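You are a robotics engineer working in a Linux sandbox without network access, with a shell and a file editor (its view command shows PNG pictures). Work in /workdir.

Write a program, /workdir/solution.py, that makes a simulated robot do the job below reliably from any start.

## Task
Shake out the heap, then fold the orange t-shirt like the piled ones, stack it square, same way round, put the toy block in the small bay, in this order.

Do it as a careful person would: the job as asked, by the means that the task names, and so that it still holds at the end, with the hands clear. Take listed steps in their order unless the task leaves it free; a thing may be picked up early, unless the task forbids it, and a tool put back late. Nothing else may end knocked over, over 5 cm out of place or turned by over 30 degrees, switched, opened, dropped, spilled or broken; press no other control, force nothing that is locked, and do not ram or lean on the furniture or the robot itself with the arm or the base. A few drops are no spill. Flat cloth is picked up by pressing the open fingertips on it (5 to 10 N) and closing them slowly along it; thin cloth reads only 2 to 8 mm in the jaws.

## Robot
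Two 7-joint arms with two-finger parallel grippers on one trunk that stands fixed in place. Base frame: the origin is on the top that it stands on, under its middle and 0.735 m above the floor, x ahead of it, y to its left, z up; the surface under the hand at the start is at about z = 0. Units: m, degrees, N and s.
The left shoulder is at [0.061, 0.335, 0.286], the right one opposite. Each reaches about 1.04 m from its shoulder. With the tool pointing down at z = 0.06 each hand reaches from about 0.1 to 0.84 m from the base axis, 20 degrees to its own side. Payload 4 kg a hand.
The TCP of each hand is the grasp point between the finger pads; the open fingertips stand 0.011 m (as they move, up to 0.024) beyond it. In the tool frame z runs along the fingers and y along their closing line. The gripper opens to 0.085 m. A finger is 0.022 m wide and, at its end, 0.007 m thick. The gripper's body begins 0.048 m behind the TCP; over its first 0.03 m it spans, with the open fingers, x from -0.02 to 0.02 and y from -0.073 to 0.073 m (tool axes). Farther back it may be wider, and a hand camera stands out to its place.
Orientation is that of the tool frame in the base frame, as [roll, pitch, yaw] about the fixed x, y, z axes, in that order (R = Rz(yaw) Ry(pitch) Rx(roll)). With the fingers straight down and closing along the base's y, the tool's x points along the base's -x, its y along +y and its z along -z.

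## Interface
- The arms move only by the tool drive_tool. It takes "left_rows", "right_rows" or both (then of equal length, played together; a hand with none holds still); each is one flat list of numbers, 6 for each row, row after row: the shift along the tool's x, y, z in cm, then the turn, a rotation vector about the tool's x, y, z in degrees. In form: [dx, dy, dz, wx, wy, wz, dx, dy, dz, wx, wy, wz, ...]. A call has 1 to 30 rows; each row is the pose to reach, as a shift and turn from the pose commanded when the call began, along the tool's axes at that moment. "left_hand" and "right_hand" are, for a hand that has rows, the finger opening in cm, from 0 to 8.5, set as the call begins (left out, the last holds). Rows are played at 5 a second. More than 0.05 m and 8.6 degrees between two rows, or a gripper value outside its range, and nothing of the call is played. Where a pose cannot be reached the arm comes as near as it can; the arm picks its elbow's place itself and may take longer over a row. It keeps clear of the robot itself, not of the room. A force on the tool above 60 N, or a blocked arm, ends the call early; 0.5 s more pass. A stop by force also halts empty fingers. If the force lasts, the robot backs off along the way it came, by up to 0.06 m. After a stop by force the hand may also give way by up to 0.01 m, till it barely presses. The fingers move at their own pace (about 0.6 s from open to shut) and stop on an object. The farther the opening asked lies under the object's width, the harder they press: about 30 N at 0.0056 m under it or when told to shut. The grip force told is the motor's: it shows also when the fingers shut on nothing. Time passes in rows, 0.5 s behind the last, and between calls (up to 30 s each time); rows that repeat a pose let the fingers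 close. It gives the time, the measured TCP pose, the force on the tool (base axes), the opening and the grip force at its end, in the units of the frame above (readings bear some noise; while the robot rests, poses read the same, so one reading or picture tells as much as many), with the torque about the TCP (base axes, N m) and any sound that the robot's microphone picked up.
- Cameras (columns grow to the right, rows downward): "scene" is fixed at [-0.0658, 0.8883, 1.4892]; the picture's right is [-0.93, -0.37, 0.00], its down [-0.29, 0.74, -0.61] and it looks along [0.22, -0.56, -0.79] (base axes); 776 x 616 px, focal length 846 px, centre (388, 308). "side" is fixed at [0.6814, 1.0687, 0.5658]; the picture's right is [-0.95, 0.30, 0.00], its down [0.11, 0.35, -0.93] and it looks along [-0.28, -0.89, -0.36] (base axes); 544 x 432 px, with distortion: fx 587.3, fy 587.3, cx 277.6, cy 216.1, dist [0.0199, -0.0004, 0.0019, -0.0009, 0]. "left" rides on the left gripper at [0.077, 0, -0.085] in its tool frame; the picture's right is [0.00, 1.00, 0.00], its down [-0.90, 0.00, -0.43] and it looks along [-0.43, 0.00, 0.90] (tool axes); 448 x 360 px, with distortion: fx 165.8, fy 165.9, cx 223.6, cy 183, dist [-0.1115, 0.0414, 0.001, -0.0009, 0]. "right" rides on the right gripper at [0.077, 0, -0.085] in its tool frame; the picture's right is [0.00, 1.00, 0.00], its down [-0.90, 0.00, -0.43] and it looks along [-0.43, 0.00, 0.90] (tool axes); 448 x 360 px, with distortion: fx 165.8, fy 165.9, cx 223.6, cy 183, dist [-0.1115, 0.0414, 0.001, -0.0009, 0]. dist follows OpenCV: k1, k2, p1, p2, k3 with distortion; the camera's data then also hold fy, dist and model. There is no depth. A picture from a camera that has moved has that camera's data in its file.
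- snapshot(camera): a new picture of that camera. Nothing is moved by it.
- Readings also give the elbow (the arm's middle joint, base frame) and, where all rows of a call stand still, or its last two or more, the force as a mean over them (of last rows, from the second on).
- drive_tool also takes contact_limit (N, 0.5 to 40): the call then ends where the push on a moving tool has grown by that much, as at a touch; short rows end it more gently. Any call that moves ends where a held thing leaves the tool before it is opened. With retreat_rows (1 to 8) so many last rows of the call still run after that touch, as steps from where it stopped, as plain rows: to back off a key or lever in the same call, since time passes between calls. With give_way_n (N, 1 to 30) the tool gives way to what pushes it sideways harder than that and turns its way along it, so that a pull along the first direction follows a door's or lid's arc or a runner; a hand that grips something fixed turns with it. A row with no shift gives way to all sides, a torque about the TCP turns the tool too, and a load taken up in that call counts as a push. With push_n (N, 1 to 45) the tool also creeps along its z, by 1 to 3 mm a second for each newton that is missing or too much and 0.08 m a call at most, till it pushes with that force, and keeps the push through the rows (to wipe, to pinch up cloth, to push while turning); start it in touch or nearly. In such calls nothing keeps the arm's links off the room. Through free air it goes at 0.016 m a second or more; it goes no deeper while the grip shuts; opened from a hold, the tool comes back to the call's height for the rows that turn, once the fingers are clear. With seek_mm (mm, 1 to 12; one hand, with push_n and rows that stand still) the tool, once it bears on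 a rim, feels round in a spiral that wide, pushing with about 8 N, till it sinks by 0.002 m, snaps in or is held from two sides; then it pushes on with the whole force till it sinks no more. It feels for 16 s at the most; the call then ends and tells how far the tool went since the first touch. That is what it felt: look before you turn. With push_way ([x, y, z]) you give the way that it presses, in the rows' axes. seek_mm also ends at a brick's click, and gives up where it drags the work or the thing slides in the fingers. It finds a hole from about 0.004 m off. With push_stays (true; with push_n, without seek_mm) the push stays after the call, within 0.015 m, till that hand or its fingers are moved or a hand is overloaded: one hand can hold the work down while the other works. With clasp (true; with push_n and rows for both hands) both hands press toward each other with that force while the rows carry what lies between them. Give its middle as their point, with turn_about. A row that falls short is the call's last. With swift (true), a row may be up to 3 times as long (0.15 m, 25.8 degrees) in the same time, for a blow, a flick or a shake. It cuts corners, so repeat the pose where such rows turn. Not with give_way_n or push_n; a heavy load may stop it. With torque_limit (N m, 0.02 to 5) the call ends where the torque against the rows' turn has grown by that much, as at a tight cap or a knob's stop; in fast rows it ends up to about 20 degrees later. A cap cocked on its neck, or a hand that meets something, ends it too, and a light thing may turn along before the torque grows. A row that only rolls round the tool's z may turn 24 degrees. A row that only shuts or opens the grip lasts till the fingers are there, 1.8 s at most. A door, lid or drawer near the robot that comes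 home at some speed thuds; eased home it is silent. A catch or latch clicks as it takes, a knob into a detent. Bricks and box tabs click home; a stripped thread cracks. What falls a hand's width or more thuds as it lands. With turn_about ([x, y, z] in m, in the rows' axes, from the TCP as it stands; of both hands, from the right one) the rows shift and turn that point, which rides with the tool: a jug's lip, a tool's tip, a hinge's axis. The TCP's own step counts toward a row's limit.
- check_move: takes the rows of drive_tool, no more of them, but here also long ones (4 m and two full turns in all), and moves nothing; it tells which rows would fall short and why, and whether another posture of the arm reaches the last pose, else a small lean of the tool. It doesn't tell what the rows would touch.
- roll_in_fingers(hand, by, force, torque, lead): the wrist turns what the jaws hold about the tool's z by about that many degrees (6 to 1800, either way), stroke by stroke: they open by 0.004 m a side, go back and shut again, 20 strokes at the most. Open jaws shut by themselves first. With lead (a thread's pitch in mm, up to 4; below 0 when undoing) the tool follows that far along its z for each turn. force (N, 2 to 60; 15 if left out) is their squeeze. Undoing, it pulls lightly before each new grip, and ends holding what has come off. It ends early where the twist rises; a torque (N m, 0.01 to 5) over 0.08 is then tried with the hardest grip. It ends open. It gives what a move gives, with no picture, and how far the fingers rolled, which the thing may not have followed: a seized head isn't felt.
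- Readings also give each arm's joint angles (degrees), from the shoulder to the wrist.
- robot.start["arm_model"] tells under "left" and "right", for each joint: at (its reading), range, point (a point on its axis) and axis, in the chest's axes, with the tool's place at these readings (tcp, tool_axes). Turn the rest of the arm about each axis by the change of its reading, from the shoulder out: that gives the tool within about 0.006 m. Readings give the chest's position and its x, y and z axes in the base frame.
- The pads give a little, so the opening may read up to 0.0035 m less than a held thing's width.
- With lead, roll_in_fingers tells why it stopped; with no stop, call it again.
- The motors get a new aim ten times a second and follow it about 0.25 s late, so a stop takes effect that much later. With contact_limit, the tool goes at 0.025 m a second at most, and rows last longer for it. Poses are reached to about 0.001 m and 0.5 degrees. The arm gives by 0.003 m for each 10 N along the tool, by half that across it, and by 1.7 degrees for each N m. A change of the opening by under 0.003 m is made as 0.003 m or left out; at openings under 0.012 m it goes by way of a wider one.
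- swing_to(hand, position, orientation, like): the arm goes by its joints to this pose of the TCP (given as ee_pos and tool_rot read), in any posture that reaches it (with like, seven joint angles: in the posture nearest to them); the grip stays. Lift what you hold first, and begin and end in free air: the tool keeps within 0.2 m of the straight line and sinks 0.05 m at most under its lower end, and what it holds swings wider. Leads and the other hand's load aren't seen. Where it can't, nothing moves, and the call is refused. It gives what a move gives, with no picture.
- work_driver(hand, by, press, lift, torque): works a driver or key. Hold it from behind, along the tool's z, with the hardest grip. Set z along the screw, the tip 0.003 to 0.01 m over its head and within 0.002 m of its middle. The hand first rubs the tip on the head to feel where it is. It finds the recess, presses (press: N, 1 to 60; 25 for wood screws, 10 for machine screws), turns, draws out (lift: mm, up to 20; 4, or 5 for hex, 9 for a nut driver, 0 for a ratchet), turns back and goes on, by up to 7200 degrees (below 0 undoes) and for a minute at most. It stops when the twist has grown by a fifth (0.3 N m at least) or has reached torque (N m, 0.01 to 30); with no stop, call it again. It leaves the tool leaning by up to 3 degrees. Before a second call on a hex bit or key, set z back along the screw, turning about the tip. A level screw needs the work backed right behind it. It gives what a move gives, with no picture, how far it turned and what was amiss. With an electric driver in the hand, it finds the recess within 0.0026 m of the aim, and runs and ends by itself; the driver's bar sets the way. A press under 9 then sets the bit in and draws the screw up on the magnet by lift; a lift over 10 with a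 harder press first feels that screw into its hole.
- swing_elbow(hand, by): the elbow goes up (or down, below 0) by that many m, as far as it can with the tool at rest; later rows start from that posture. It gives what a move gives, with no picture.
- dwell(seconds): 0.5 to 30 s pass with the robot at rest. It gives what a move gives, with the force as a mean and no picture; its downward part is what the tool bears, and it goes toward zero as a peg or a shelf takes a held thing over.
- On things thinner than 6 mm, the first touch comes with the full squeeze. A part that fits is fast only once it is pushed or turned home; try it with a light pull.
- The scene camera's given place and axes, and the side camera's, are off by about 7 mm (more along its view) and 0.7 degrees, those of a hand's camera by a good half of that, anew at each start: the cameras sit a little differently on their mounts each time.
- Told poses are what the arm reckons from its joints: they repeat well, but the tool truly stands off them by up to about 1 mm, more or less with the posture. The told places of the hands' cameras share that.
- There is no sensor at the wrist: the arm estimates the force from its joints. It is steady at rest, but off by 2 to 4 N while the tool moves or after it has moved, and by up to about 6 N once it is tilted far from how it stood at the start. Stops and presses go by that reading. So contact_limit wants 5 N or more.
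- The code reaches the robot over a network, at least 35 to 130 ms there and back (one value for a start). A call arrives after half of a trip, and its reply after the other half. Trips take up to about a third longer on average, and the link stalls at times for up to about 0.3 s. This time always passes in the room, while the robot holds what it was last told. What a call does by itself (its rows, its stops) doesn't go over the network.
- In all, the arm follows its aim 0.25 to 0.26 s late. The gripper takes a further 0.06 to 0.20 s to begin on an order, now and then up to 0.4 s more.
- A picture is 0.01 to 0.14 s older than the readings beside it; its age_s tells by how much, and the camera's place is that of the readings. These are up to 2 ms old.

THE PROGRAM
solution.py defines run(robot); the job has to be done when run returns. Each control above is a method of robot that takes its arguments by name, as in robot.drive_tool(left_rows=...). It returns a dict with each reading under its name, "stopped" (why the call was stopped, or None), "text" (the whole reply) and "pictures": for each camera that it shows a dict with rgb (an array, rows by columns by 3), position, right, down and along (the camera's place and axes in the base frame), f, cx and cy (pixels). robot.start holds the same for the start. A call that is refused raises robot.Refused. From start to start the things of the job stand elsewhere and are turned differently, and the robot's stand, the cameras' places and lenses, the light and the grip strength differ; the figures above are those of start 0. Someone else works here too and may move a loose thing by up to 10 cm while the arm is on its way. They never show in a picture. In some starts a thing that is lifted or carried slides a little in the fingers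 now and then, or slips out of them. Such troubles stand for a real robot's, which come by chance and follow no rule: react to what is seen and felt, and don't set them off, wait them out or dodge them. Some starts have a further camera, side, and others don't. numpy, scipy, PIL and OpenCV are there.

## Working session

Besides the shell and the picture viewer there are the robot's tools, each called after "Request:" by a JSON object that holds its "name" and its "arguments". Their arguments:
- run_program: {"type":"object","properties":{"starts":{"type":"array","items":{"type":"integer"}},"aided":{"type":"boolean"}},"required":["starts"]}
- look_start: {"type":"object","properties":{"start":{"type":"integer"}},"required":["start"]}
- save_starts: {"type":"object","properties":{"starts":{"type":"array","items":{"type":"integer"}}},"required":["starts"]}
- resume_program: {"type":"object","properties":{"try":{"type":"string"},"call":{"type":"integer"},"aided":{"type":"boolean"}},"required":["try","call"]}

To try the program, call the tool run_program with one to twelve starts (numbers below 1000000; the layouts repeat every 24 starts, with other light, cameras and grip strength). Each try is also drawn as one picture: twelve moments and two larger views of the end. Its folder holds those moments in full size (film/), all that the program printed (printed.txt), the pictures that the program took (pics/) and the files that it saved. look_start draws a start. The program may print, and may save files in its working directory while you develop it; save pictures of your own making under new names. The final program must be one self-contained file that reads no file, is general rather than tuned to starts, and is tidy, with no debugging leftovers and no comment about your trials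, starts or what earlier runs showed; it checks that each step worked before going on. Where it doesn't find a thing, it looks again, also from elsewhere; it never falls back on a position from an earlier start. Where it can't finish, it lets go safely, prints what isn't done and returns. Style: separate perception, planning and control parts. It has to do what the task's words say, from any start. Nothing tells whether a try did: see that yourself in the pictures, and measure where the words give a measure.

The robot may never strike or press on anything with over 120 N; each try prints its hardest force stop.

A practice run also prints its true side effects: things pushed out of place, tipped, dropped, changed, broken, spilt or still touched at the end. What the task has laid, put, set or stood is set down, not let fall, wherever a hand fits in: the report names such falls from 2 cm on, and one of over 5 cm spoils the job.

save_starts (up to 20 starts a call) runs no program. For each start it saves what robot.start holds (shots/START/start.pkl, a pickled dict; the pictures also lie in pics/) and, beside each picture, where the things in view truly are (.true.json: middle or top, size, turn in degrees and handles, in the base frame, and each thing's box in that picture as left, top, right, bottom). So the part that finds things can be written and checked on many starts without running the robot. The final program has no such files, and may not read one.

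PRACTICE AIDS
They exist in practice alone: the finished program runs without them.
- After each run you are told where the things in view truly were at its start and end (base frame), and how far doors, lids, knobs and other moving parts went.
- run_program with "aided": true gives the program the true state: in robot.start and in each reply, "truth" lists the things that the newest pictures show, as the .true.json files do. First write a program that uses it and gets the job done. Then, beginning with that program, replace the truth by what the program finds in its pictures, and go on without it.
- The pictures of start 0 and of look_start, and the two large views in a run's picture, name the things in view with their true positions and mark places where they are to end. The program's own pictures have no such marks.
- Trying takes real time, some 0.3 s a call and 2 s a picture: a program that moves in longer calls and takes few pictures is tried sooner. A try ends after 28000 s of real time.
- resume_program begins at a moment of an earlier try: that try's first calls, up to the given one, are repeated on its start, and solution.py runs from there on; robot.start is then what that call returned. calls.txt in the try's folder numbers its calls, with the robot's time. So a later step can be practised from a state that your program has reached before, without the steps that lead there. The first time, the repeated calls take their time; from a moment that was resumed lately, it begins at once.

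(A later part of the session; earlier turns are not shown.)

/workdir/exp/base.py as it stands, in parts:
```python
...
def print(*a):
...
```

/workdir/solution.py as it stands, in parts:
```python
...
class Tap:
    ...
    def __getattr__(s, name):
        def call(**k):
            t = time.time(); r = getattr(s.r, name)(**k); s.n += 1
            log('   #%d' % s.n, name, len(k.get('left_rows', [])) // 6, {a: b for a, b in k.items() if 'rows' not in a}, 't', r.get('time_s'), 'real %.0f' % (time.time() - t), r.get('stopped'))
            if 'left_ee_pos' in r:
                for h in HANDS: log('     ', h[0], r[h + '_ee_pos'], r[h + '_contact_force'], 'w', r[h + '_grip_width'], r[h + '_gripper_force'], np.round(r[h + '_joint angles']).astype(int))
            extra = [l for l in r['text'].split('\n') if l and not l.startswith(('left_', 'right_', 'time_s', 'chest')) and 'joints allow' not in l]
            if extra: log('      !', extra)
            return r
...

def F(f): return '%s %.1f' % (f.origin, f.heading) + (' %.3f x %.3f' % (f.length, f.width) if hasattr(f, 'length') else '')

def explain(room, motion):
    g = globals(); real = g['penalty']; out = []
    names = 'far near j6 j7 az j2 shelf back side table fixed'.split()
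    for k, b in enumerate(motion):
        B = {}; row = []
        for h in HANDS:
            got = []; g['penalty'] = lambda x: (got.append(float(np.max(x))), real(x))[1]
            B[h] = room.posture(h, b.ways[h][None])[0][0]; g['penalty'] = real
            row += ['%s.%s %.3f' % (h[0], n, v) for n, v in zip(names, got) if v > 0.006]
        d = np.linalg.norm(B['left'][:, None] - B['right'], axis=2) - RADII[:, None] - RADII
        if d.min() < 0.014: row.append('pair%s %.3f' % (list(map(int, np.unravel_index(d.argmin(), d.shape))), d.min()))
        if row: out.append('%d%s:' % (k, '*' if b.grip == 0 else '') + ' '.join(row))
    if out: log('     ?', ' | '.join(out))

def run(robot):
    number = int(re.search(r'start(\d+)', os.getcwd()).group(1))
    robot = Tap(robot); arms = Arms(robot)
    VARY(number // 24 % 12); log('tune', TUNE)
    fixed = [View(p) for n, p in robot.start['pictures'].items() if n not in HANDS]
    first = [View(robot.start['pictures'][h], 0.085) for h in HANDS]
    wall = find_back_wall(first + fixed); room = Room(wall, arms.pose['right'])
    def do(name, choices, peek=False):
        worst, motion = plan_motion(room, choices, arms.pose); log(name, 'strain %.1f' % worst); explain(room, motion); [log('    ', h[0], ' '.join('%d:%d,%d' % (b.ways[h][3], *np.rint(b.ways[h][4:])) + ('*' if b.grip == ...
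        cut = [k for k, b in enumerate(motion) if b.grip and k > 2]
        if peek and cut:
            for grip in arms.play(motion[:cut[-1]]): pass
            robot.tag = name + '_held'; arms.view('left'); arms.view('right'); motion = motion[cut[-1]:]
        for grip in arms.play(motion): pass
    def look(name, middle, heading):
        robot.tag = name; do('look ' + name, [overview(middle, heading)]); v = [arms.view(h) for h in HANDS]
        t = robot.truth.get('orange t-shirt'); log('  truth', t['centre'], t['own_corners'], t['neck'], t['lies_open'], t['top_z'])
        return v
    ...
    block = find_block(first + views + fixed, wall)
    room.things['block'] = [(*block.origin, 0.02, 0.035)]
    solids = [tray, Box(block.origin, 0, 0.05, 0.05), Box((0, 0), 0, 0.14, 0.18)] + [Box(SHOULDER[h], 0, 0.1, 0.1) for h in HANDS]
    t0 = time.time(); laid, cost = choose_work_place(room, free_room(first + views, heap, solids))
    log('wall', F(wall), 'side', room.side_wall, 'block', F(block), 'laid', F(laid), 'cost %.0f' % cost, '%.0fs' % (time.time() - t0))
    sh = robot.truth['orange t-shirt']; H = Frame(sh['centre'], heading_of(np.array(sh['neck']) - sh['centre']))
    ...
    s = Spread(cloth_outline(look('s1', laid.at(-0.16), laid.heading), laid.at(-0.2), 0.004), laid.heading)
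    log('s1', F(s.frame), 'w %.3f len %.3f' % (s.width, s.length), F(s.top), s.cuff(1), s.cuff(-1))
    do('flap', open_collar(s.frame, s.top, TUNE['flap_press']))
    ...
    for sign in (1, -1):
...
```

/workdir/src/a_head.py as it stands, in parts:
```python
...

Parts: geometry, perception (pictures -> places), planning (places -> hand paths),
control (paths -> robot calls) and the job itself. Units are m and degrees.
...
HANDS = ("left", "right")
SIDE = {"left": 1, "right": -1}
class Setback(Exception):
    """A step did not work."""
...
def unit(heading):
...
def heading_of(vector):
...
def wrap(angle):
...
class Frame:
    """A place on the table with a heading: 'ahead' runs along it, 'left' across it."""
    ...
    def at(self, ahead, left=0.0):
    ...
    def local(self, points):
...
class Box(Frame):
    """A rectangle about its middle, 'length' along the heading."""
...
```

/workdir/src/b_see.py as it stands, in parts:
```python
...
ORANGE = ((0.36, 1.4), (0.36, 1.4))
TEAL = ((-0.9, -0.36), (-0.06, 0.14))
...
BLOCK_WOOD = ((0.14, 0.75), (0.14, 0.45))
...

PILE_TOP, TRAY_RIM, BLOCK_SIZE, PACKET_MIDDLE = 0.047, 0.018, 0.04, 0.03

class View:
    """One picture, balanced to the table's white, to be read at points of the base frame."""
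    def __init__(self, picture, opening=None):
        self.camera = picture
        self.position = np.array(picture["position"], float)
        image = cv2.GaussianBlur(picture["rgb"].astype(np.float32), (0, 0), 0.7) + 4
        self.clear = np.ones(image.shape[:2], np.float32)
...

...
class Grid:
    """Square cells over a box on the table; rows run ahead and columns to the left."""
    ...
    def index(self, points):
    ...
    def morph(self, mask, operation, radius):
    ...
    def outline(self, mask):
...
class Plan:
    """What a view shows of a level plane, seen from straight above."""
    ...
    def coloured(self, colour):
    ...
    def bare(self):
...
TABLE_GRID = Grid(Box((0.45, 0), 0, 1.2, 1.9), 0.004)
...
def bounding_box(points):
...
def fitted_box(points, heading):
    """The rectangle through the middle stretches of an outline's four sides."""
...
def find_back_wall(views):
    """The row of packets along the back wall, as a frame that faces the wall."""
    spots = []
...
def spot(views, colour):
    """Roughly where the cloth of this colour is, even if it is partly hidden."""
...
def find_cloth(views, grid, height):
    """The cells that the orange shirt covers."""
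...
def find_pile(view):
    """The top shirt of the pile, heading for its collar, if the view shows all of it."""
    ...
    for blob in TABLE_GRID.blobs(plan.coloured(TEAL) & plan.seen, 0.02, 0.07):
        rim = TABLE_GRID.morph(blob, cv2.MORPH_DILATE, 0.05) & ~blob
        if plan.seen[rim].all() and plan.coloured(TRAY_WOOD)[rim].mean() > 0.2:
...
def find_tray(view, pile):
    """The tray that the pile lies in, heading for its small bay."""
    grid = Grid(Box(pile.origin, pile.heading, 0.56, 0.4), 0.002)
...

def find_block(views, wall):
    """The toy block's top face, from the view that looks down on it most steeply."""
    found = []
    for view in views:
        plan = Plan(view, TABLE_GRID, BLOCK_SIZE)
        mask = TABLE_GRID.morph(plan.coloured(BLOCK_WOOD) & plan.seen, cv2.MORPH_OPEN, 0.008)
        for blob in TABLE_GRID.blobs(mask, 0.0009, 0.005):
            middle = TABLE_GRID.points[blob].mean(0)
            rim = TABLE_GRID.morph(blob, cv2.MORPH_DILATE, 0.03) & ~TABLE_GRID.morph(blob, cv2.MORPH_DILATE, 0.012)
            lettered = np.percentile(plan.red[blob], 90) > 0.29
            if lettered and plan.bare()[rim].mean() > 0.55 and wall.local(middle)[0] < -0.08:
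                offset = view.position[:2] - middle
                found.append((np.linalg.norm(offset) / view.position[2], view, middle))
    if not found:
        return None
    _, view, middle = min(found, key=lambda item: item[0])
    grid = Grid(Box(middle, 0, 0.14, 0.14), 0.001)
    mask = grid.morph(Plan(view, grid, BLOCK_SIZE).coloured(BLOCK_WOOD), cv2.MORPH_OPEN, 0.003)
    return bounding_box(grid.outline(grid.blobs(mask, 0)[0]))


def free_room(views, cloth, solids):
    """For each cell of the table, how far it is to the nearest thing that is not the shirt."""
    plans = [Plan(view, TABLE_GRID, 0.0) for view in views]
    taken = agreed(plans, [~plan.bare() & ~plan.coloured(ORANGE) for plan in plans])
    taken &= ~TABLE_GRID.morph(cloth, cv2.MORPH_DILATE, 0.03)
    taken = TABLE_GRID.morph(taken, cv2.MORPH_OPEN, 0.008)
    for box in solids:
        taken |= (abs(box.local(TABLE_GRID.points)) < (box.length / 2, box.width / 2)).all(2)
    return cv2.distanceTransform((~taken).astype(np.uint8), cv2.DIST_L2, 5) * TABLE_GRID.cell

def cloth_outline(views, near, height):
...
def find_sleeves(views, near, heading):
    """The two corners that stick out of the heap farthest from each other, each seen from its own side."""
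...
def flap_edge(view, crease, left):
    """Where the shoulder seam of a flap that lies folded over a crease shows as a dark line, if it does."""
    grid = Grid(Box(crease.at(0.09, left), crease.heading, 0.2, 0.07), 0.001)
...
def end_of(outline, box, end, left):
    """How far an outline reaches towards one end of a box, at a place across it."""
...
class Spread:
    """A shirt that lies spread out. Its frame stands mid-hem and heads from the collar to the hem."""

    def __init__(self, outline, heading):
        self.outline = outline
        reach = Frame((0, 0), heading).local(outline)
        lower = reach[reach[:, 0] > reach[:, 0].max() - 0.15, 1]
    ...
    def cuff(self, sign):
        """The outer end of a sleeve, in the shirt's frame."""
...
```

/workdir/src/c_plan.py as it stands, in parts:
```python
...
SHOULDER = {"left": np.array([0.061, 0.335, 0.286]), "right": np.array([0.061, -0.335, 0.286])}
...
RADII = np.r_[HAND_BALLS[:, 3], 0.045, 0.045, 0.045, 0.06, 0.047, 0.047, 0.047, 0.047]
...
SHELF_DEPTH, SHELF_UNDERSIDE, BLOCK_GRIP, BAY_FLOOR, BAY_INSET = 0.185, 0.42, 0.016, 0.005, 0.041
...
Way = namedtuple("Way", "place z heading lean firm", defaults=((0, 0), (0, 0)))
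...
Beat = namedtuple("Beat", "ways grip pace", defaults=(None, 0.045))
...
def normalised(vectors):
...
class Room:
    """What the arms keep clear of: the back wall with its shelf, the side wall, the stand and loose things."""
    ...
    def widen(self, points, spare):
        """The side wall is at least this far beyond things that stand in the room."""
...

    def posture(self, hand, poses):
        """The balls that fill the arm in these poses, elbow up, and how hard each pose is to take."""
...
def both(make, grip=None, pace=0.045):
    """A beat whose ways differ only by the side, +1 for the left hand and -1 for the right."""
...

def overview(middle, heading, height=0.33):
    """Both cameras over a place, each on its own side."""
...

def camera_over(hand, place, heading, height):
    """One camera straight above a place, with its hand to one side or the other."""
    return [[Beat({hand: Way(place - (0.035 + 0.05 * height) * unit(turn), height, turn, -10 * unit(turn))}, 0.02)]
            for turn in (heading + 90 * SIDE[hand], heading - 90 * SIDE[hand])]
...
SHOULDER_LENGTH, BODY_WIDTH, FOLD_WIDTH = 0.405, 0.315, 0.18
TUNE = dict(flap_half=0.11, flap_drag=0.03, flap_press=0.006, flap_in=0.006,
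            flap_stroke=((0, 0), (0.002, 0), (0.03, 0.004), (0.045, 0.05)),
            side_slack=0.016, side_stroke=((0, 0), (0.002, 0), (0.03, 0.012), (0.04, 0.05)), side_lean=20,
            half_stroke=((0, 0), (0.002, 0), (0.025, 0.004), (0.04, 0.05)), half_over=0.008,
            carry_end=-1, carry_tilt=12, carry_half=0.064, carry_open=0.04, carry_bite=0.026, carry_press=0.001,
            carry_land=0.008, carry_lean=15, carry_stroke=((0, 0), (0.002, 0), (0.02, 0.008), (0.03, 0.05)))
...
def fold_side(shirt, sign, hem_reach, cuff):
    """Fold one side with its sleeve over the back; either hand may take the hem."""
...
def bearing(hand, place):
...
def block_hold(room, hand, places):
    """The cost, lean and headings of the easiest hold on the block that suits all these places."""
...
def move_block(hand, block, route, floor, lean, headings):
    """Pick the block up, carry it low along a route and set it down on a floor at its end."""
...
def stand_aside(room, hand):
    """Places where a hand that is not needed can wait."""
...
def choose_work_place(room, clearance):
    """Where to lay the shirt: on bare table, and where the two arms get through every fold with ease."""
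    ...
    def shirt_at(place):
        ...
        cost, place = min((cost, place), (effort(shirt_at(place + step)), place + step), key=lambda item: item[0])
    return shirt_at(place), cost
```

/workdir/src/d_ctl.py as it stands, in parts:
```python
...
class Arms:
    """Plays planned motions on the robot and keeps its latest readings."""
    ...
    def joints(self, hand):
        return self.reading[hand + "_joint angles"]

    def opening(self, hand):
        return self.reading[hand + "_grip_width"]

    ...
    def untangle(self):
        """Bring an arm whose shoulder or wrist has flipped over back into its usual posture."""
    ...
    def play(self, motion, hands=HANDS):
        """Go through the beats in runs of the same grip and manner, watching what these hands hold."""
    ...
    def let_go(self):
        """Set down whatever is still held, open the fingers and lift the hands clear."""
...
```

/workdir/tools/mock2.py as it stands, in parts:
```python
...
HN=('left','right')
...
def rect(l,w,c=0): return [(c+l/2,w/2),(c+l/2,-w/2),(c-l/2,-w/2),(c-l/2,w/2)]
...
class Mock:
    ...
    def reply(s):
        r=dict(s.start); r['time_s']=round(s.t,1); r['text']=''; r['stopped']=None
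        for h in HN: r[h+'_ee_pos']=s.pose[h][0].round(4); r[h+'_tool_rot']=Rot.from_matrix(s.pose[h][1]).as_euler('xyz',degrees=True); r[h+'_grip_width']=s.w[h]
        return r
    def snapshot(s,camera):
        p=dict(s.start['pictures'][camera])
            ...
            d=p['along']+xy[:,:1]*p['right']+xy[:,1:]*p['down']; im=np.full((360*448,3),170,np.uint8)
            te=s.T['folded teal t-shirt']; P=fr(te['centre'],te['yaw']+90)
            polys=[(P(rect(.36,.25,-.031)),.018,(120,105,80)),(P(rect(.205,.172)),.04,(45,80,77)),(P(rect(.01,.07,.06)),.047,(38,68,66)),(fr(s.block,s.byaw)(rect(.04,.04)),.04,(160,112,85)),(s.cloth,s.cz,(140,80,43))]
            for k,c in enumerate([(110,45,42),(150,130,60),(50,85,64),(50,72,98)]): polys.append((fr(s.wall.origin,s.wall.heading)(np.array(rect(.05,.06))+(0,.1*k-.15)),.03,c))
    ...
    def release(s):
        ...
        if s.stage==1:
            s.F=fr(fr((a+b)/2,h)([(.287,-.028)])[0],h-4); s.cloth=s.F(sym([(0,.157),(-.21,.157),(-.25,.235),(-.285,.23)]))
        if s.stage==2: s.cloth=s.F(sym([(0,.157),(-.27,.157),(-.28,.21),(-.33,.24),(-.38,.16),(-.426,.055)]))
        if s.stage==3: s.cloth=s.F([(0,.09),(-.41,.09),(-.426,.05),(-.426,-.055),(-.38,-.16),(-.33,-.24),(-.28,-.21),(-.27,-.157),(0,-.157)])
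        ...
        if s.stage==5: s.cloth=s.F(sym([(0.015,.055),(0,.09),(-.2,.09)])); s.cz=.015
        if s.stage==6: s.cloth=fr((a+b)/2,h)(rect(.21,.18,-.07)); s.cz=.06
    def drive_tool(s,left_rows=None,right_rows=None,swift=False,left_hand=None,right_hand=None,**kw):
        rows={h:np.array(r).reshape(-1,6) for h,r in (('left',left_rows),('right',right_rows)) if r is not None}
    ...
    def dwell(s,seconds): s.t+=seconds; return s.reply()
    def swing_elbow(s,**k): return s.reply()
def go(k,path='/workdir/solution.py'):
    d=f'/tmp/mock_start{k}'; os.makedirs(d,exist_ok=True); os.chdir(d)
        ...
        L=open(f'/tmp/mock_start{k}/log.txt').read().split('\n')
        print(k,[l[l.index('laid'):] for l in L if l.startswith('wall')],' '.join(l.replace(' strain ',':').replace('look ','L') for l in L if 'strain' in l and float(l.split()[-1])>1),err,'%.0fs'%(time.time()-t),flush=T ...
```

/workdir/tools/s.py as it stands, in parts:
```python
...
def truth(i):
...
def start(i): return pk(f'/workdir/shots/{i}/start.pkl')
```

```bash
cd /workdir && python - <<'E'
p='src/b_see.py'; s=open(p).read()
a=s.index('def find_block'); b=s.index('def free_room')
s=s[:a]+'''def find_block(views, wall):
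    """The toy block on the bare table, from the view that looks down on it most steeply."""
    found = []
    for view in views:
        plan = Plan(view, TABLE_GRID, BLOCK_SIZE)
        mask = TABLE_GRID.morph(plan.coloured(BLOCK_WOOD) & plan.seen, cv2.MORPH_OPEN, 0.008)
        for blob in TABLE_GRID.blobs(mask, 0.0009, 0.005):
            middle = TABLE_GRID.points[blob].mean(0)
            rim = TABLE_GRID.morph(blob, cv2.MORPH_DILATE, 0.03) & ~TABLE_GRID.morph(blob, cv2.MORPH_DILATE, 0.012)
            lettered = np.percentile(plan.red[blob], 90) > LETTER_RED
            if lettered and plan.bare()[rim].mean() > 0.55 and wall.local(middle)[0] < -0.08:
                offset = view.position[:2] - middle
                found.append((np.linalg.norm(offset) / view.position[2], view, middle))
    if not found:
        return None
    _, view, middle = min(found, key=lambda item: item[0])
    grid = Grid(Box(middle, 0, 0.14, 0.14), 0.001)
    top, foot = (Plan(view, grid, height) for height in (BLOCK_SIZE, 0.004))
    mask = grid.morph(top.coloured(BLOCK_WOOD) & (foot.coloured(BLOCK_WOOD) | ~foot.seen), cv2.MORPH_CLOSE, 0.003)
    blobs = grid.blobs(grid.morph(mask, cv2.MORPH_OPEN, 0.003), 0.0005)
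    return bounding_box(grid.outline(blobs[0])) if blobs else None


def block_is_in(view, bay):
    grid = Grid(Box(bay.origin, bay.heading, 0.044, 0.21), 0.002)
    plan = Plan(view, grid, BLOCK_SIZE)
    return ((plan.red > LETTER_RED) & plan.seen).sum() * grid.cell ** 2 > 0.00025


'''+s[b:]
s=s.replace('''PILE_TOP, TRAY_RIM''','''LETTER_RED = 0.29

PILE_TOP, TRAY_RIM''').replace("))\n\nLETTER_RED","))\nLETTER_RED")
s=s.replace('''    def __init__(self, outline, heading):
        self.outline = outline
        reach''','''    def __init__(self, outline, heading):
        reach''')
open(p,'w').write(s)
p='src/c_plan.py'; s=open(p).read()
s=s.replace('''    def posture(self, hand, poses):''','''    def note(self, name, box, height):
        """Fill a thing of this height with balls."""
        counts = [max(1, round(size / 0.06)) for size in (box.length, box.width)]
        self.things[name] = [(*box.at((i + 0.5) / counts[0] * box.length - box.length / 2,
                                      (k + 0.5) / counts[1] * box.width - box.width / 2), height - 0.028, 0.035)
                             for i in range(counts[0]) for k in range(counts[1])]

    def posture(self, hand, poses):''')
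open(p,'w').write(s)
E
cat > src/e_job.py <<'E'

# --------------------------------------------------------------------- job

class Job:
    """The steps in their order. Each has a check by eye and is repeated while the check fails."""

    def __init__(self, robot):
        self.arms, self.troubles = Arms(robot), (Setback, robot.Refused)
        self.first_views = [View(picture, self.arms.opening(name) if name in HANDS else None)
                            for name, picture in robot.start["pictures"].items()]
        self.fixed_cameras = [name for name in robot.start["pictures"] if name not in HANDS]
        self.room = self.views = self.heap = self.laid = self.place = self.shirt = self.folded = None
        self.pile = self.tray = self.block = self.outline = None
        self.on_pile = False

    def steps(self):
        return [("finding the things", self.is_surveyed, self.survey, 3),
                ("shaking out the shirt", self.is_spread, self.shake_out, 3),
                ("opening its shoulders", self.is_open, self.open_collar, 3),
                ("folding its sides", self.is_narrow, self.fold_sides, 3),
                ("folding it in half", self.is_halved, self.fold_in_half, 2),
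                ("stacking it", self.is_stacked, self.stack, 2),
                ("putting the block in the small bay", self.is_tidy, self.put_block_away, 6)]

    def persist(self, check, act, tries):
        """Returns why the step is not done, or None."""
        reason = None
        for tries_left in range(tries, -1, -1):
            try:
                if check():
                    return None
                if tries_left:
                    reason = "it does not look right"
                    act()
            except self.troubles as trouble:
                reason, self.views = str(trouble), None
                self.arms.let_go()
        return reason

    def move(self, choices, hands=HANDS):
        strain, motion = plan_motion(self.room, choices, self.arms.pose)
        if strain > 80:
            raise Setback("the arms have no clear way")
        self.views = None
        self.arms.play(motion, hands)

    def look(self, frame):
        """Both hands' views from above a place; they stay good until something is moved."""
        if self.views is None:
            self.move([overview(frame.origin, frame.heading)])
            self.arms.untangle()
            self.views = {hand: self.arms.view(hand) for hand in HANDS}
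        return self.views

    def look_closely(self, hand, frame, height, other=None):
        beats = [Beat(other)] if other else []
        self.move([beats + choice for choice in camera_over(hand, frame.origin, frame.heading, height)], [hand])
        self.arms.untangle()
        return self.arms.view(hand)

    def look_around(self):
        return [self.arms.view(camera) for camera in self.fixed_cameras + list(HANDS)]

    def see_shirt(self, height):
        self.outline = cloth_outline(self.look(self.place).values(), self.place.origin, height)
        return self.outline

    def see_pile(self, place):
        for _ in range(3):
            view = self.look_closely("right", place, 0.3)
            pile = find_pile(view)
            if pile:
                self.pile, self.tray = pile, find_tray(view, pile)
                self.room.widen(self.tray.corners(), 0.045)
                return view
            middle = spot([view], TEAL)
            place = Frame(found(middle if middle is not None else spot(self.look_around(), TEAL), "pile"), place.heading)
        raise Setback("the pile is not in sight")

    def is_surveyed(self):
        return self.laid is not None

    def survey(self):
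        self.arms.untangle()
        views = self.first_views if self.room is None else self.look_around()
        heap = found(spot(views, ORANGE), "heap")
        wall = find_back_wall(views) or Frame(heap + 0.15 * normalised(heap), heading_of(heap))
        right_hand = self.arms.pose["right"][:2]
        self.room = Room(wall, right_hand)
        ahead, left = wall.local(heap)
        self.heap = Frame(wall.at(min(ahead, -0.3), left), wall.heading)
        views = views + list(self.look(self.heap).values())
        cloth = found(find_cloth(self.views.values(), TABLE_GRID, 0.005), "heap")
        self.room = Room(found(find_back_wall(views), "back wall"), right_hand)
        self.block = found(find_block(views, self.room.wall), "block")
        views.append(self.see_pile(Frame(found(spot(views, TEAL), "pile"), wall.heading)))
        self.room.note("block", self.block, BLOCK_SIZE)
        self.room.note("pile", self.pile, PILE_TOP)
        solids = [self.tray, self.block, Box((0, 0), 0, 0.14, 0.18)] + [Box(SHOULDER[hand], 0, 0.1, 0.1) for hand in HANDS]
        self.laid = choose_work_place(self.room, free_room([view for view in views if view.on_hand], cloth, solids))

    def is_spread(self):
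        if self.place is None:
            return False
        self.shirt = Spread(self.see_shirt(0.004), self.laid.heading)
        return abs(self.shirt.width - BODY_WIDTH) < 0.04 and self.shirt.length > 0.23

    def shake_out(self):
        corners = find_sleeves(self.look(self.heap), self.heap.origin, self.heap.heading)
        self.place = Frame(self.laid.at(-0.17), self.laid.heading)
        self.move([shake_out(corners, self.laid)])

    def is_open(self):
        self.shirt = Spread(self.see_shirt(0.004), self.shirt.frame.heading)
        self.place = Frame(self.shirt.frame.at(-0.21), self.shirt.frame.heading)
        return self.shirt.length > 0.37

    def open_collar(self):
        seams = {hand: found(flap_edge(self.views[hand], self.shirt.top, TUNE["flap_half"] * SIDE[hand]), "shoulder seam")
                 for hand in HANDS}
        self.move(open_collar(self.shirt.frame, self.shirt.top, seams))

    def unfolded_sides(self):
        return [sign for sign in (1, -1) if abs(self.shirt.cuff(sign)[1]) > FOLD_WIDTH / 2 + 0.04]

    def is_narrow(self):
        self.shirt.local = self.shirt.frame.local(self.see_shirt(0.006))
        return not self.unfolded_sides()

    def fold_sides(self):
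        for sign in self.unfolded_sides():
            self.move(fold_side(self.shirt.frame, sign, self.shirt.side(sign, -0.025), self.shirt.cuff(sign)))

    def is_halved(self):
        self.folded = fitted_box(self.see_shirt(0.012), self.place.heading)
        return self.folded.length < 0.26

    def fold_in_half(self):
        strip = self.folded
        shoulders = {hand: (0.003 - end_of(self.outline, strip, -1, 0.068 * SIDE[hand]), 0.068 * SIDE[hand]) for hand in HANDS}
        self.place = Frame(strip.at(0.1), strip.heading)
        self.move(fold_in_half(strip, shoulders))

    def is_stacked(self):
        if not self.on_pile:
            return False
        view = self.look_closely("right", self.pile, 0.3, {"left": stand_aside(self.room, "left")[0]})
        self.tray = find_tray(view, self.pile)
        self.outline = cloth_outline([view], self.pile.origin, PILE_TOP + 0.012)
        self.folded = fitted_box(self.outline, self.pile.heading)
        return True

    def stack(self):
        self.see_pile(self.pile)
        del self.room.things["pile"]
        reaches = {hand: end_of(self.outline, self.folded, TUNE["carry_end"], TUNE["carry_half"] * SIDE[hand]) for hand in HANDS}
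        self.move(stack(self.folded, reaches, self.pile, 0.0))
        self.on_pile = True
        self.room.note("pile", self.pile, PILE_TOP + 0.025)

    def bay(self):
        return Frame(self.tray.at(self.tray.length / 2 - BAY_INSET), self.tray.heading)

    def is_tidy(self):
        return self.block is None and block_is_in(self.look_closely("right", self.bay(), 0.2, {"left": stand_aside(self.room, "left")[0]}), self.bay())

    def put_block_away(self):
        self.room.things.pop("block", None)
        bay = self.bay()
        self.block = self.block or found(find_block(self.look_around(), self.room.wall), "block")
        cost, hand = min((block_hold(self.room, hand, [self.block, bay])[0], hand) for hand in HANDS)
        side = np.sign(bay.local(self.block.origin)[1])
        target, route, floor = bay, [bay.at(0, 0.19 * side), bay.origin], BAY_FLOOR
        if cost > 12 and np.linalg.norm(self.block.origin - self.place.origin) > 0.1:
            target, route, floor = self.place, [self.place.origin], 0.0
            hand = min(HANDS, key=lambda hand: block_hold(self.room, hand, [self.block, target])[0])
        other = HANDS[hand == "left"]
        view = self.look_closely(hand, Frame(self.block.origin, bearing(hand, self.block.origin)), 0.14, {other: stand_aside(self.room, other)[0]})
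        self.block = None
        block = found(find_block([view], self.room.wall), "block")
        self.move([move_block(hand, block, route, floor, *block_hold(self.room, hand, [block, target])[1:])], [hand])
        if target is not bay:
            self.block = target


def found(thing, name):
    if thing is None:
        raise Setback(f"the {name} is not in sight")
    return thing


def run(robot):
    job = Job(robot)
    steps = job.steps()
    for number, (name, check, act, tries) in enumerate(steps):
        reason = job.persist(check, act, tries)
        if reason:
            print(f"Stopped at {name}: {reason}. Not done:", "; ".join(step[0] for step in steps[number:]))
            return
    print("The shirt is folded and stacked, and the block is in the small bay.")
E
python - <<'E'
p='/workdir/src/b_see.py'; s=open(p).read()
s=s.replace('''        self.camera = picture
''','''        self.camera, self.on_hand = picture, opening is not None
''')
open(p,'w').write(s)
p='/workdir/src/c_plan.py'; s=open(p).read()
s=s.replace("    return shirt_at(place), cost","    return shirt_at(place)")
open(p,'w').write(s)
E
cat > exp/dbg.py <<'E'

# ================= practice wrapper (not part of the final program)
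import os, re, pickle, time, traceback
_log = open('log.txt', 'w')
def log(*a):
    _log.write(' '.join(str(x) for x in a) + '\n'); _log.flush()
np.set_printoptions(precision=3, suppress=True, linewidth=200)

class Tap:
    def __init__(s, robot):
        s.r = robot; s.start = robot.start; s.Refused = robot.Refused; s.tag = 'x'; s.truth = {}; s.n = 0; s.note(robot.start); s.used = {}
    def note(s, r):
        t = r.get('truth') or []
        for th in (t.get('things', t) if isinstance(t, dict) else t):
            old = s.truth.get(th['name']); s.truth[th['name']] = th
            if old and 'centre' in th and 'orange' not in th['name'] and np.abs(np.subtract(old['centre'], th['centre'])).max() > 0.003: log('  MOVED', th['name'], old['centre'], th['centre'], th.get('yaw'), th.get('tilt'))
            if 'orange' in th['name'] and (not old or old['centre'] != th['centre']): log('  truth', th['centre'], th['own_corners'], th['neck'], th['lies_open'], th['top_z'])
    def snapshot(s, camera):
        r = s.r.snapshot(camera=camera); s.n += 1; s.note(r); key = (s.tag, camera); s.used[key] = k = s.used.get(key, -1) + 1
        name = '%s%s_%s' % (s.tag, 'abcdefghijklmnopqrstuvwxyz'[k % 26] if k else '', camera); log('   #%d snap' % s.n, name)
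        pickle.dump(r['pictures'][camera], open(name + '.pkl', 'wb')); return r
    def __getattr__(s, name):
        def call(**k):
            t = time.time()
            try: r = getattr(s.r, name)(**k)
            except s.Refused as e: log('   REFUSED', name, {a: b for a, b in k.items() if 'rows' not in a}, str(e)[:300]); raise
            s.n += 1
            log('   #%d' % s.n, name, len(k.get('left_rows', [])) // 6, {a: (round(b, 3) if isinstance(b, float) else b) for a, b in k.items() if 'rows' not in a}, 't', r.get('time_s'), 'real %.0f' % (time.time() - t), r.get('stopped'))
            if 'left_ee_pos' in r:
                for h in HANDS: log('     ', h[0], r[h + '_ee_pos'], r[h + '_contact_force'], 'w', r[h + '_grip_width'], r[h + '_gripper_force'], np.round(r[h + '_joint angles']).astype(int))
            extra = [l for l in r['text'].split('\n') if l and not l.startswith(('left_', 'right_', 'time_s', 'chest')) and 'joints allow' not in l]
            if extra: log('      !', extra)
            return r
        return call

def F(f): return 'None' if f is None else '%s %.1f' % (f.origin, f.heading) + (' %.3f x %.3f' % (f.length, f.width) if hasattr(f, 'length') else '')

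def explain(room, motion):
    g = globals(); real = g['penalty']; out = []
    names = 'far near j6 j7 az j2 shelf back side table fixed'.split()
    for k, b in enumerate(motion):
        B = {}; row = []
        for h in HANDS:
            got = []; g['penalty'] = lambda x: (got.append(float(np.max(x))), real(x))[1]
            B[h] = room.posture(h, b.ways[h][None])[0][0]; g['penalty'] = real
            row += ['%s.%s %.3f' % (h[0], n, v) for n, v in zip(names, got) if v > 0.008]
        d = np.linalg.norm(B['left'][:, None] - B['right'], axis=2) - RADII[:, None] - RADII
        if d.min() < 0.012: row.append('pair%s %.3f' % (list(map(int, np.unravel_index(d.argmin(), d.shape))), d.min()))
        if row: out.append('%d%s:' % (k, '*' if b.grip == 0 else '') + ' '.join(row))
    if out: log('     ?', ' | '.join(out))

_plan_motion, _run, TAP = plan_motion, run, None
def plan_motion(room, choices, start):
    worst, motion = _plan_motion(room, choices, start); log(TAP.tag, 'strain %.1f' % worst); explain(room, motion)
    for h in HANDS: log('    ', h[0], ' '.join('%d:%d,%d' % (b.ways[h][3], *np.rint(b.ways[h][4:])) + ('*' if b.grip == 0 else '') for b in motion))
    return worst, motion

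TAGS = dict(survey='sv', shake_out='heap', is_spread='s1', open_collar='flap', is_open='s2', fold_sides='side', is_narrow='s3', fold_in_half='half', is_halved='s4',
            stack='stack', is_stacked='s5', put_block_away='block', is_tidy='s6')
def traced(name):
    inner = getattr(Job, name)
    def outer(job, *a):
        TAP.tag = TAGS[name]; t0 = time.process_time()
        try: r = inner(job, *a)
        except Setback as e: log('SETBACK', name, e); raise
        T = TAP.truth; note = ''
        if name == 'survey':
            note = ['wall', F(job.room.wall), 'side %.3f' % (job.room.wall.at(0, job.room.side_wall)[1]), 'block', F(job.block), 'pile', F(job.pile), 'tray', F(job.tray), 'laid', F(job.laid)]
        if name in ('is_spread', 'is_open') and job.shirt: s = job.shirt; note = [F(s.frame), 'w %.3f len %.3f' % (s.width, s.length), F(s.top), s.cuff(1), s.cuff(-1)]
        if name == 'is_narrow': note = [job.shirt.cuff(1), job.shirt.cuff(-1)]
        if name in ('is_halved', 'is_stacked') and job.folded:
            loc = job.folded.local(job.outline); note = [F(job.folded), 'all', np.ptp(loc, axis=0), 'widths', np.array([np.ptp(loc[abs(loc[:, 0] - a * job.folded.length) < 0.005, 1]) if (abs(loc[:, 0] - a * job.folded.length) < 0.005).any() else 0 for a in np.linspace(-0.42, 0.42, 6)])]
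            if name == 'is_stacked': note += ['off', job.pile.local(job.folded.origin), '%.1f' % wrap(job.folded.heading - job.pile.heading)]
        if name in ('survey', 'stack') and 'folded teal t-shirt' in T:
            t = T['folded teal t-shirt']; P = Frame(t['centre'], t['yaw'] + 90); note = list(note) + ['pile err', P.local(job.pile.origin), '%.1f' % wrap(job.pile.heading - P.heading), 'bay err', job.bay().origin - T['small bay']['top'][:2]]
        log('=', name, r, *note, 'cpu %.1f' % (time.process_time() - t0)); return r
    setattr(Job, name, outer)
for _name in TAGS: traced(_name)

def run(robot):
    global TAP
    m = re.search(r'start(\d+)', os.getcwd()); number = int(m.group(1)) if m else 0
    TAP = Tap(robot); VARY(number // 24 % 12); log('tune', TUNE)
    try: _run(TAP)
    except Exception: log('CRASH', traceback.format_exc()); print('crash')
E
cat > exp/vary10.py <<'E'

def VARY(k):
    V = [(-1, 12, .04, .026, .001, .008, 15, 0), (-1, 12, .04, .026, .001, .012, 25, 1), (-1, 0, .04, .03, .004, .008, 15, 1), (-1, 20, .035, .022, .002, .008, 25, 0),
         (-1, 12, .05, .036, .001, .012, 5, 0), (-1, 20, .04, .028, .003, .012, 15, 2), (-1, 8, .035, .02, .002, .006, 25, 2), (-1, 12, .04, .03, .005, .010, 15, 1),
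         (1, 12, .05, .038, .001, .010, 15, 0), (1, 15, .06, .048, .001, .012, 5, 0), (1, 20, .045, .034, .002, .010, 15, 1), (1, 10, .055, .043, -.001, .012, 5, 1)][k]
    for n, v in zip('end tilt open bite press land lean'.split(), V): TUNE['carry_' + n] = v
    TUNE['carry_stroke'] = (((0, 0), (0.002, 0), (0.02, 0.004), (0.035, 0.05)), ((0, 0), (0.002, 0), (0.02, 0.012), (0.03, 0.05)), ((0, 0), (0.002, 0), (0.006, 0.05)))[V[7]]
E
cat > build.sh <<'E'
#!/bin/bash
cd /workdir; cat src/a_head.py src/b_see.py src/c_plan.py src/d_ctl.py src/e_job.py "$@" > solution.py
E
chmod +x build.sh; ./build.sh exp/dbg.py exp/vary10.py
python - <<'E'
p='/workdir/tools/mock2.py'; s=open(p).read()
s=s.replace('''        for h in HN: r[h+'_ee_pos']=''','''        for h in HN:
            sh=np.array([.061,.335*(1 if h=='left' else -1),.286]); r[h+'_elbow']=sh+(0,0,.4); r[h+'_joint angles']=[0,30,0,80,0,80,0]
        for h in HN: r[h+'_ee_pos']=''')
s=s.replace("    def swing_elbow(s,**k): return s.reply()","    def swing_elbow(s,**k): return s.reply()\n    def swing_to(s,**k): return s.reply()")
s=s.replace('''(s.cloth,s.cz,(140,80,43))]''','''(s.cloth,s.cz,(140,80,43))]+[(q,.005,(105,60,32)) for q in getattr(s,'lines',[])]''')
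s=s.replace('''(-.25,.235),(-.285,.23)]))''','''(-.25,.235),(-.285,.23)])); s.lines=[s.F([(-.18,k*.07),(-.177,k*.07),(-.212,k*.15),(-.215,k*.15)]) for k in (1,-1)]''')
s=s.replace("if s.stage==2: ","if s.stage==2: s.lines=[]; ")
s=s.replace("rect(.21,.18,-.07)); s.cz=.06","rect(.21,.18,.09)); s.cz=.06")
s=s.replace('''print(k,[l[l.index('laid'):] for l in L if l.startswith('wall')],' '.join(l.replace(' strain ',':').replace('look ','L') for l in L if 'strain' in l and float(l.split()[-1])>1),err''','''print(k,[l[l.index('laid'):l.index('pile err')] for l in L if l.startswith('= survey')],' '.join(l.replace(' strain ',':') for l in L if ' strain' in l and float(l.split()[-1])>1.5),[l[:90] for l in L if l.startswith(('SETB','CRASH'))],err''')
open(p,'w').write(s)
E
python -m tools.mock2 0 7; grep -v '^     ' /tmp/mock_start0/log.txt | grep -v '^   #' | cut -c1-330 | tail -50
```

```text
Stopped at finding the things: the pile is not in sight. Not done: finding the things; shaking out the shirt; opening its shoulders; folding its sides; folding it in half; stacking it; putting the block in the small bay
0 []  ['SETBACK survey the pile is not in sight', 'SETBACK survey the block is not in sight', 'SETBACK survey the pile is not in sight'] t=24 3s
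Stopped at finding the things: the pile is not in sight. Not done: finding the things; shaking out the shirt; opening its shoulders; folding its sides; folding it in half; stacking it; putting the block in the small bay
7 [] sv:11.3 sv:10.7 sv:10.7 sv:10.7 sv:10.7 sv:9.6 sv:9.6 sv:9.6 sv:9.6 sv:9.5 sv:9.5 sv:9.5 ['SETBACK survey the pile is not in sight', 'SETBACK survey the pile is not in sight', 'SETBACK survey the pile is not in sight'] t=29 4s
  truth [0.646, -0.04, 0.032] [[0.567, -0.034, 0.001], [0.64, -0.036, 0.001], [0.682, -0.145, 0.001], [0.602, 0.043, 0.001]] [0.726, -0.074, 0.005] 0.21 0.111
tune {'flap_half': 0.11, 'flap_drag': 0.03, 'flap_press': 0.006, 'flap_in': 0.006, 'flap_stroke': ((0, 0), (0.002, 0), (0.03, 0.004), (0.045, 0.05)), 'side_slack': 0.016, 'side_stroke': ((0, 0), (0.002, 0), (0.03, 0.012), (0.04, 0.05)), 'side_lean': 20, 'half_stroke': ((0, 0), (0.002, 0), (0.025, 0.004), (0.04, 0.05)), 'half_ove
sv strain 0.0
sv strain 0.0
sv strain 0.0
sv strain 0.0
SETBACK survey the pile is not in sight
sv strain 0.0
SETBACK survey the block is not in sight
sv strain 0.0
sv strain 0.0
sv strain 0.0
sv strain 0.0
SETBACK survey the pile is not in sight
```

```bash
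cd /workdir && python - <<'E'
p='src/c_plan.py'; s=open(p).read()
s=s.replace("Way(place - (0.035 + 0.05 * height) * unit(turn), height, turn, -10 * unit(turn))","Way(place - 0.077 * unit(turn), height, turn, firm=(3, 0))")
open(p,'w').write(s)
p='src/b_see.py'; s=open(p).read()
s=s.replace("rim = TABLE_GRID.morph(blob, cv2.MORPH_DILATE, 0.05) & ~blob","rim = TABLE_GRID.morph(blob, cv2.MORPH_DILATE, 0.036) & ~blob")
open(p,'w').write(s)
E
./build.sh exp/dbg.py exp/vary10.py; python -m tools.mock2 0 7; grep -v '^     ' /tmp/mock_start0/log.txt | grep -v '^   #' | cut -c1-330 | tail -40; grep '?' /tmp/mock_start7/log.txt | cut -c1-300 | head
```

```text
The shirt is folded and stacked, and the block is in the small bay.
0 ['laid [0.652 0.125] 24.0 '] block:12.1 [] t=164 10s
The shirt is folded and stacked, and the block is in the small bay.
7 ['laid [0.536 0.221] 42.0 '] sv:11.3 sv:12.3 heap:10.7 heap:13.6 s1:5.4 s2:5.9 side:13.6 s3:6.2 s4:23.6 stack:23.6 block:25.6 [] t=164 10s
  truth [0.646, -0.04, 0.032] [[0.567, -0.034, 0.001], [0.64, -0.036, 0.001], [0.682, -0.145, 0.001], [0.602, 0.043, 0.001]] [0.726, -0.074, 0.005] 0.21 0.111
tune {'flap_half': 0.11, 'flap_drag': 0.03, 'flap_press': 0.006, 'flap_in': 0.006, 'flap_stroke': ((0, 0), (0.002, 0), (0.03, 0.004), (0.045, 0.05)), 'side_slack': 0.016, 'side_stroke': ((0, 0), (0.002, 0), (0.03, 0.012), (0.04, 0.05)), 'side_lean': 20, 'half_stroke': ((0, 0), (0.002, 0), (0.025, 0.004), (0.04, 0.05)), 'half_ove
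sv strain 0.0
sv strain 1.2
= survey None wall [ 0.878 -0.222] -0.3 side -0.617 block [0.352 0.277] 15.9 0.036 x 0.031 pile [ 0.415 -0.418] 7.8 0.202 x 0.169 tray [ 0.384 -0.422] -172.2 0.358 x 0.248 laid [0.652 0.125] 24.0 pile err [ 0. -0.] -0.2 bay err [0.001 0.001] cpu 6.4
= is_spread False cpu 0.0
heap strain 0.0
heap strain 0.7
= shake_out None cpu 0.4
s1 strain 0.0
= is_spread True [0.649 0.137] 24.2 w 0.311 len 0.281 [0.392 0.021] 24.2 [-0.262  0.235] [-0.263 -0.232] cpu 0.3
= is_open False [0.649 0.137] 24.2 w 0.311 len 0.281 [0.392 0.021] 24.2 [-0.262  0.235] [-0.263 -0.232] cpu 0.0
flap strain 0.0
= open_collar None cpu 0.1
s2 strain 0.1
= is_open True [0.649 0.136] 23.8 w 0.311 len 0.422 [ 0.263 -0.035] 23.7 [-0.321  0.236] [-0.321 -0.238] cpu 0.3
= is_narrow False [-0.32   0.236] [-0.32  -0.238] cpu 0.0
side strain 0.0
side strain 0.0
= fold_sides None cpu 0.4
s3 strain 0.0
= is_narrow True [-0.202  0.089] [-0.202 -0.089] cpu 0.3
= is_halved False [0.456 0.05 ] 24.1 0.418 x 0.179 all [0.419 0.181] widths [0.176 0.178 0.179 0.178 0.173 0.173] cpu 0.0
half strain 1.0
= fold_in_half None cpu 0.1
s4 strain 0.1
= is_halved True [0.566 0.1  ] 24.2 0.213 x 0.175 all [0.214 0.177] widths [0.174 0.175 0.175 0.176 0.175 0.173] cpu 0.3
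= is_stacked False [0.566 0.1  ] 24.2 0.213 x 0.175 all [0.214 0.177] widths [0.174 0.175 0.175 0.176 0.175 0.173] off [0.22  0.492] 16.4 cpu 0.0
stack strain 0.0
stack strain 0.8
= stack None pile err [-0. -0.] -0.2 bay err [0.001 0.   ] cpu 0.3
s5 strain 0.1
= is_stacked True [ 0.413 -0.419] 7.6 0.210 x 0.181 all [0.212 0.182] widths [0.181 0.181 0.181 0.18  0.18  0.18 ] off [-0.002 -0.   ] -0.2 cpu 0.2
= is_tidy False cpu 0.0
block strain 0.0
block strain 12.1
= put_block_away None cpu 0.2
s6 strain 0.0
= is_tidy True cpu 0.1
     ? 7:l.j7 0.008 l.j2 0.013
     ? 0:l.j2 0.016 | 1:l.j2 0.016 | 2:l.j2 0.016
     ? 0:l.j2 0.016 | 1:l.j2 0.016 | 2:l.j2 0.016
     ? 0:l.j2 0.010 | 2:l.az 0.017 | 3:l.az 0.014 | 4:l.az 0.014 | 5:l.near 0.011 | 6:l.az 0.015 | 7:l.j7 0.008 l.shelf 0.010 | 8:l.j7 0.008 l.shelf 0.009 | 9*:l.j7 0.008 l.shelf 0.009 | 10:l.near 0.009 | 11:l.j7 0.010 | 17:l.j2 0.009 | 19:l.j2 0.009 | 22:l.az 0.018 | 23:l.az 0.012 | 24:l.az 0.008 l
     ? 4:l.j2 0.012
     ? 6:l.near 0.018 | 7:l.near 0.018 | 8*:l.near 0.018
     ? 3:l.j2 0.012
     ? 3:l.az 0.009 | 4:l.az 0.023
     ? 0:l.az 0.023 | 1:l.az 0.023 | 2:l.az 0.023 | 3:l.az 0.023
     ? 9:r.near 0.015 | 10:r.near 0.025
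```

```bash
cd /workdir && python - <<'E'
p='src/c_plan.py'; s=open(p).read()
a=s.index('def overview'); b=s.index('def camera_over')
s=s[:a]+'''def overview(middle, heading):
    """Both cameras over a place, each on its own side."""
    return [[both(lambda s: Way(frame.at(0, s * 0.115), height, frame.heading + 90 * s, -8 * s * frame.axes[1]), 0.02)]
            for height in (0.33, 0.28) for frame in (Frame(middle, heading), Frame(middle, 0.4 * heading))]


'''+s[b:]
open(p,'w').write(s)
p='src/e_job.py'; s=open(p).read()
s=s.replace("self.move([overview(frame.origin, frame.heading)])","self.move(overview(frame.origin, frame.heading))")
open(p,'w').write(s)
E
./build.sh exp/dbg.py exp/vary10.py; (python -m tools.mock2 $(seq 0 11) | grep -v '^The shirt is' > /tmp/m1 &  python -m tools.mock2 $(seq 12 23) | grep -v '^The shirt is' > /tmp/m2; wait); cat /tmp/m1 /tmp/m2 | cut -c1-330
```

```text
0 ['laid [0.652 0.125] 24.0 '] block:12.1 [] t=164 11s
1 ['laid [0.64  0.185] 18.0 '] stack:1.9 [] t=167 11s
Stopped at putting the block in the small bay: the arms have no clear way. Not done: putting the block in the small bay
2 ['laid [0.602 0.085] 30.0 '] block:216.2 block:216.2 block:216.2 block:216.2 block:216.2 ['SETBACK survey the pile is not in sight', 'SETBACK put_block_away the arms have no clear way', 'SETBACK put_block_away the block is not in sight', 'SETBACK put_block_away the arms have no clear way', 'SETBACK put_block_away the arms have
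3 ['laid [0.67  0.343] 36.0 '] half:3.6 [] t=167 10s
4 ['laid [0.59  0.303] 36.0 '] stack:2.2 [] t=165 11s
5 ['laid [0.612 0.205] 24.0 ']  [] t=161 11s
Stopped at putting the block in the small bay: the arms have no clear way. Not done: putting the block in the small bay
6 ['laid [ 0.622 -0.125] -30.0 '] block:114.1 block:114.1 block:114.1 block:114.1 block:114.1 block:114.1 ['SETBACK survey the pile is not in sight', 'SETBACK put_block_away the arms have no clear way', 'SETBACK put_block_away the arms have no clear way', 'SETBACK put_block_away the arms have no clear way', 'SETBACK put_block_aw
7 ['laid [0.53  0.178] 36.0 '] sv:2.2 heap:11.3 s1:1.6 side:8.9 s4:3.2 stack:3.2 s5:1.6 block:26.1 [] t=161 11s
8 ['laid [0.556 0.201] 42.0 '] heap:2.4 stack:2.3 block:4.0 [] t=168 10s
9 ['laid [0.71 0.06] 0.0 ']  [] t=141 10s
10 ['laid [0.621 0.376] 48.0 '] block:15.3 [] t=164 10s
11 ['laid [0.71 0.08] 0.0 ']  [] t=143 10s
12 ['laid [ 0.582 -0.065] -30.0 ']  [] t=171 11s
Stopped at finding the things: the pile is not in sight. Not done: finding the things; shaking out the shirt; opening its shoulders; folding its sides; folding it in half; stacking it; putting the block in the small bay
13 []  ['SETBACK survey the pile is not in sight', 'SETBACK survey the pile is not in sight', 'SETBACK survey the pile is not in sight'] t=29 4s
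14 ['laid [0.562 0.225] 30.0 '] heap:1.6 stack:9.9 [] t=163 11s
15 ['laid [ 0.66 -0.05] -18.0 ']  [] t=161 11s
16 ['laid [0.581 0.416] 48.0 '] stack:11.6 block:34.9 [] t=168 10s
Stopped at finding the things: the arms have no clear way. Not done: finding the things; shaking out the shirt; opening its shoulders; folding its sides; folding it in half; stacking it; putting the block in the small bay
17 [] sv:321.5 sv:351.5 sv:350.9 ['SETBACK survey the arms have no clear way', 'SETBACK survey the arms have no clear way', 'SETBACK survey the arms have no clear way'] t=15 3s
18 ['laid [0.642 0.225] 30.0 ']  [] t=159 10s
19 ['laid [0.602 0.17 ] 30.0 '] stack:7.9 [] t=166 11s
Stopped at finding the things: the arms have no clear way. Not done: finding the things; shaking out the shirt; opening its shoulders; folding its sides; folding it in half; stacking it; putting the block in the small bay
20 [] sv:184.7 sv:242.5 sv:242.0 ['SETBACK survey the arms have no clear way', 'SETBACK survey the arms have no clear way', 'SETBACK survey the arms have no clear way'] t=15 3s
21 ['laid [ 0.652 -0.025] -24.0 '] block:20.1 [] t=170 11s
Stopped at putting the block in the small bay: the arms have no clear way. Not done: putting the block in the small bay
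22 ['laid [0.602 0.105] 30.0 '] sv:8.1 block:127.1 block:127.1 block:127.1 block:127.1 block:127.1 block:127.1 ['SETBACK survey the pile is not in sight', 'SETBACK put_block_away the arms have no clear way', 'SETBACK put_block_away the arms have no clear way', 'SETBACK put_block_away the arms have no clear way', 'SETBACK put_blo
Stopped at putting the block in the small bay: the arms have no clear way. Not done: putting the block in the small bay
23 ['laid [0.581 0.431] 48.0 '] heap:6.9 flap:2.5 half:2.5 stack:11.5 block:147.3 block:147.3 block:147.3 block:147.3 block:147.3 block:147.3 ['SETBACK put_block_away the arms have no clear way', 'SETBACK put_block_away the arms have no clear way', 'SETBACK put_block_away the arms have no clear way', 'SETBACK put_block_away the 
```

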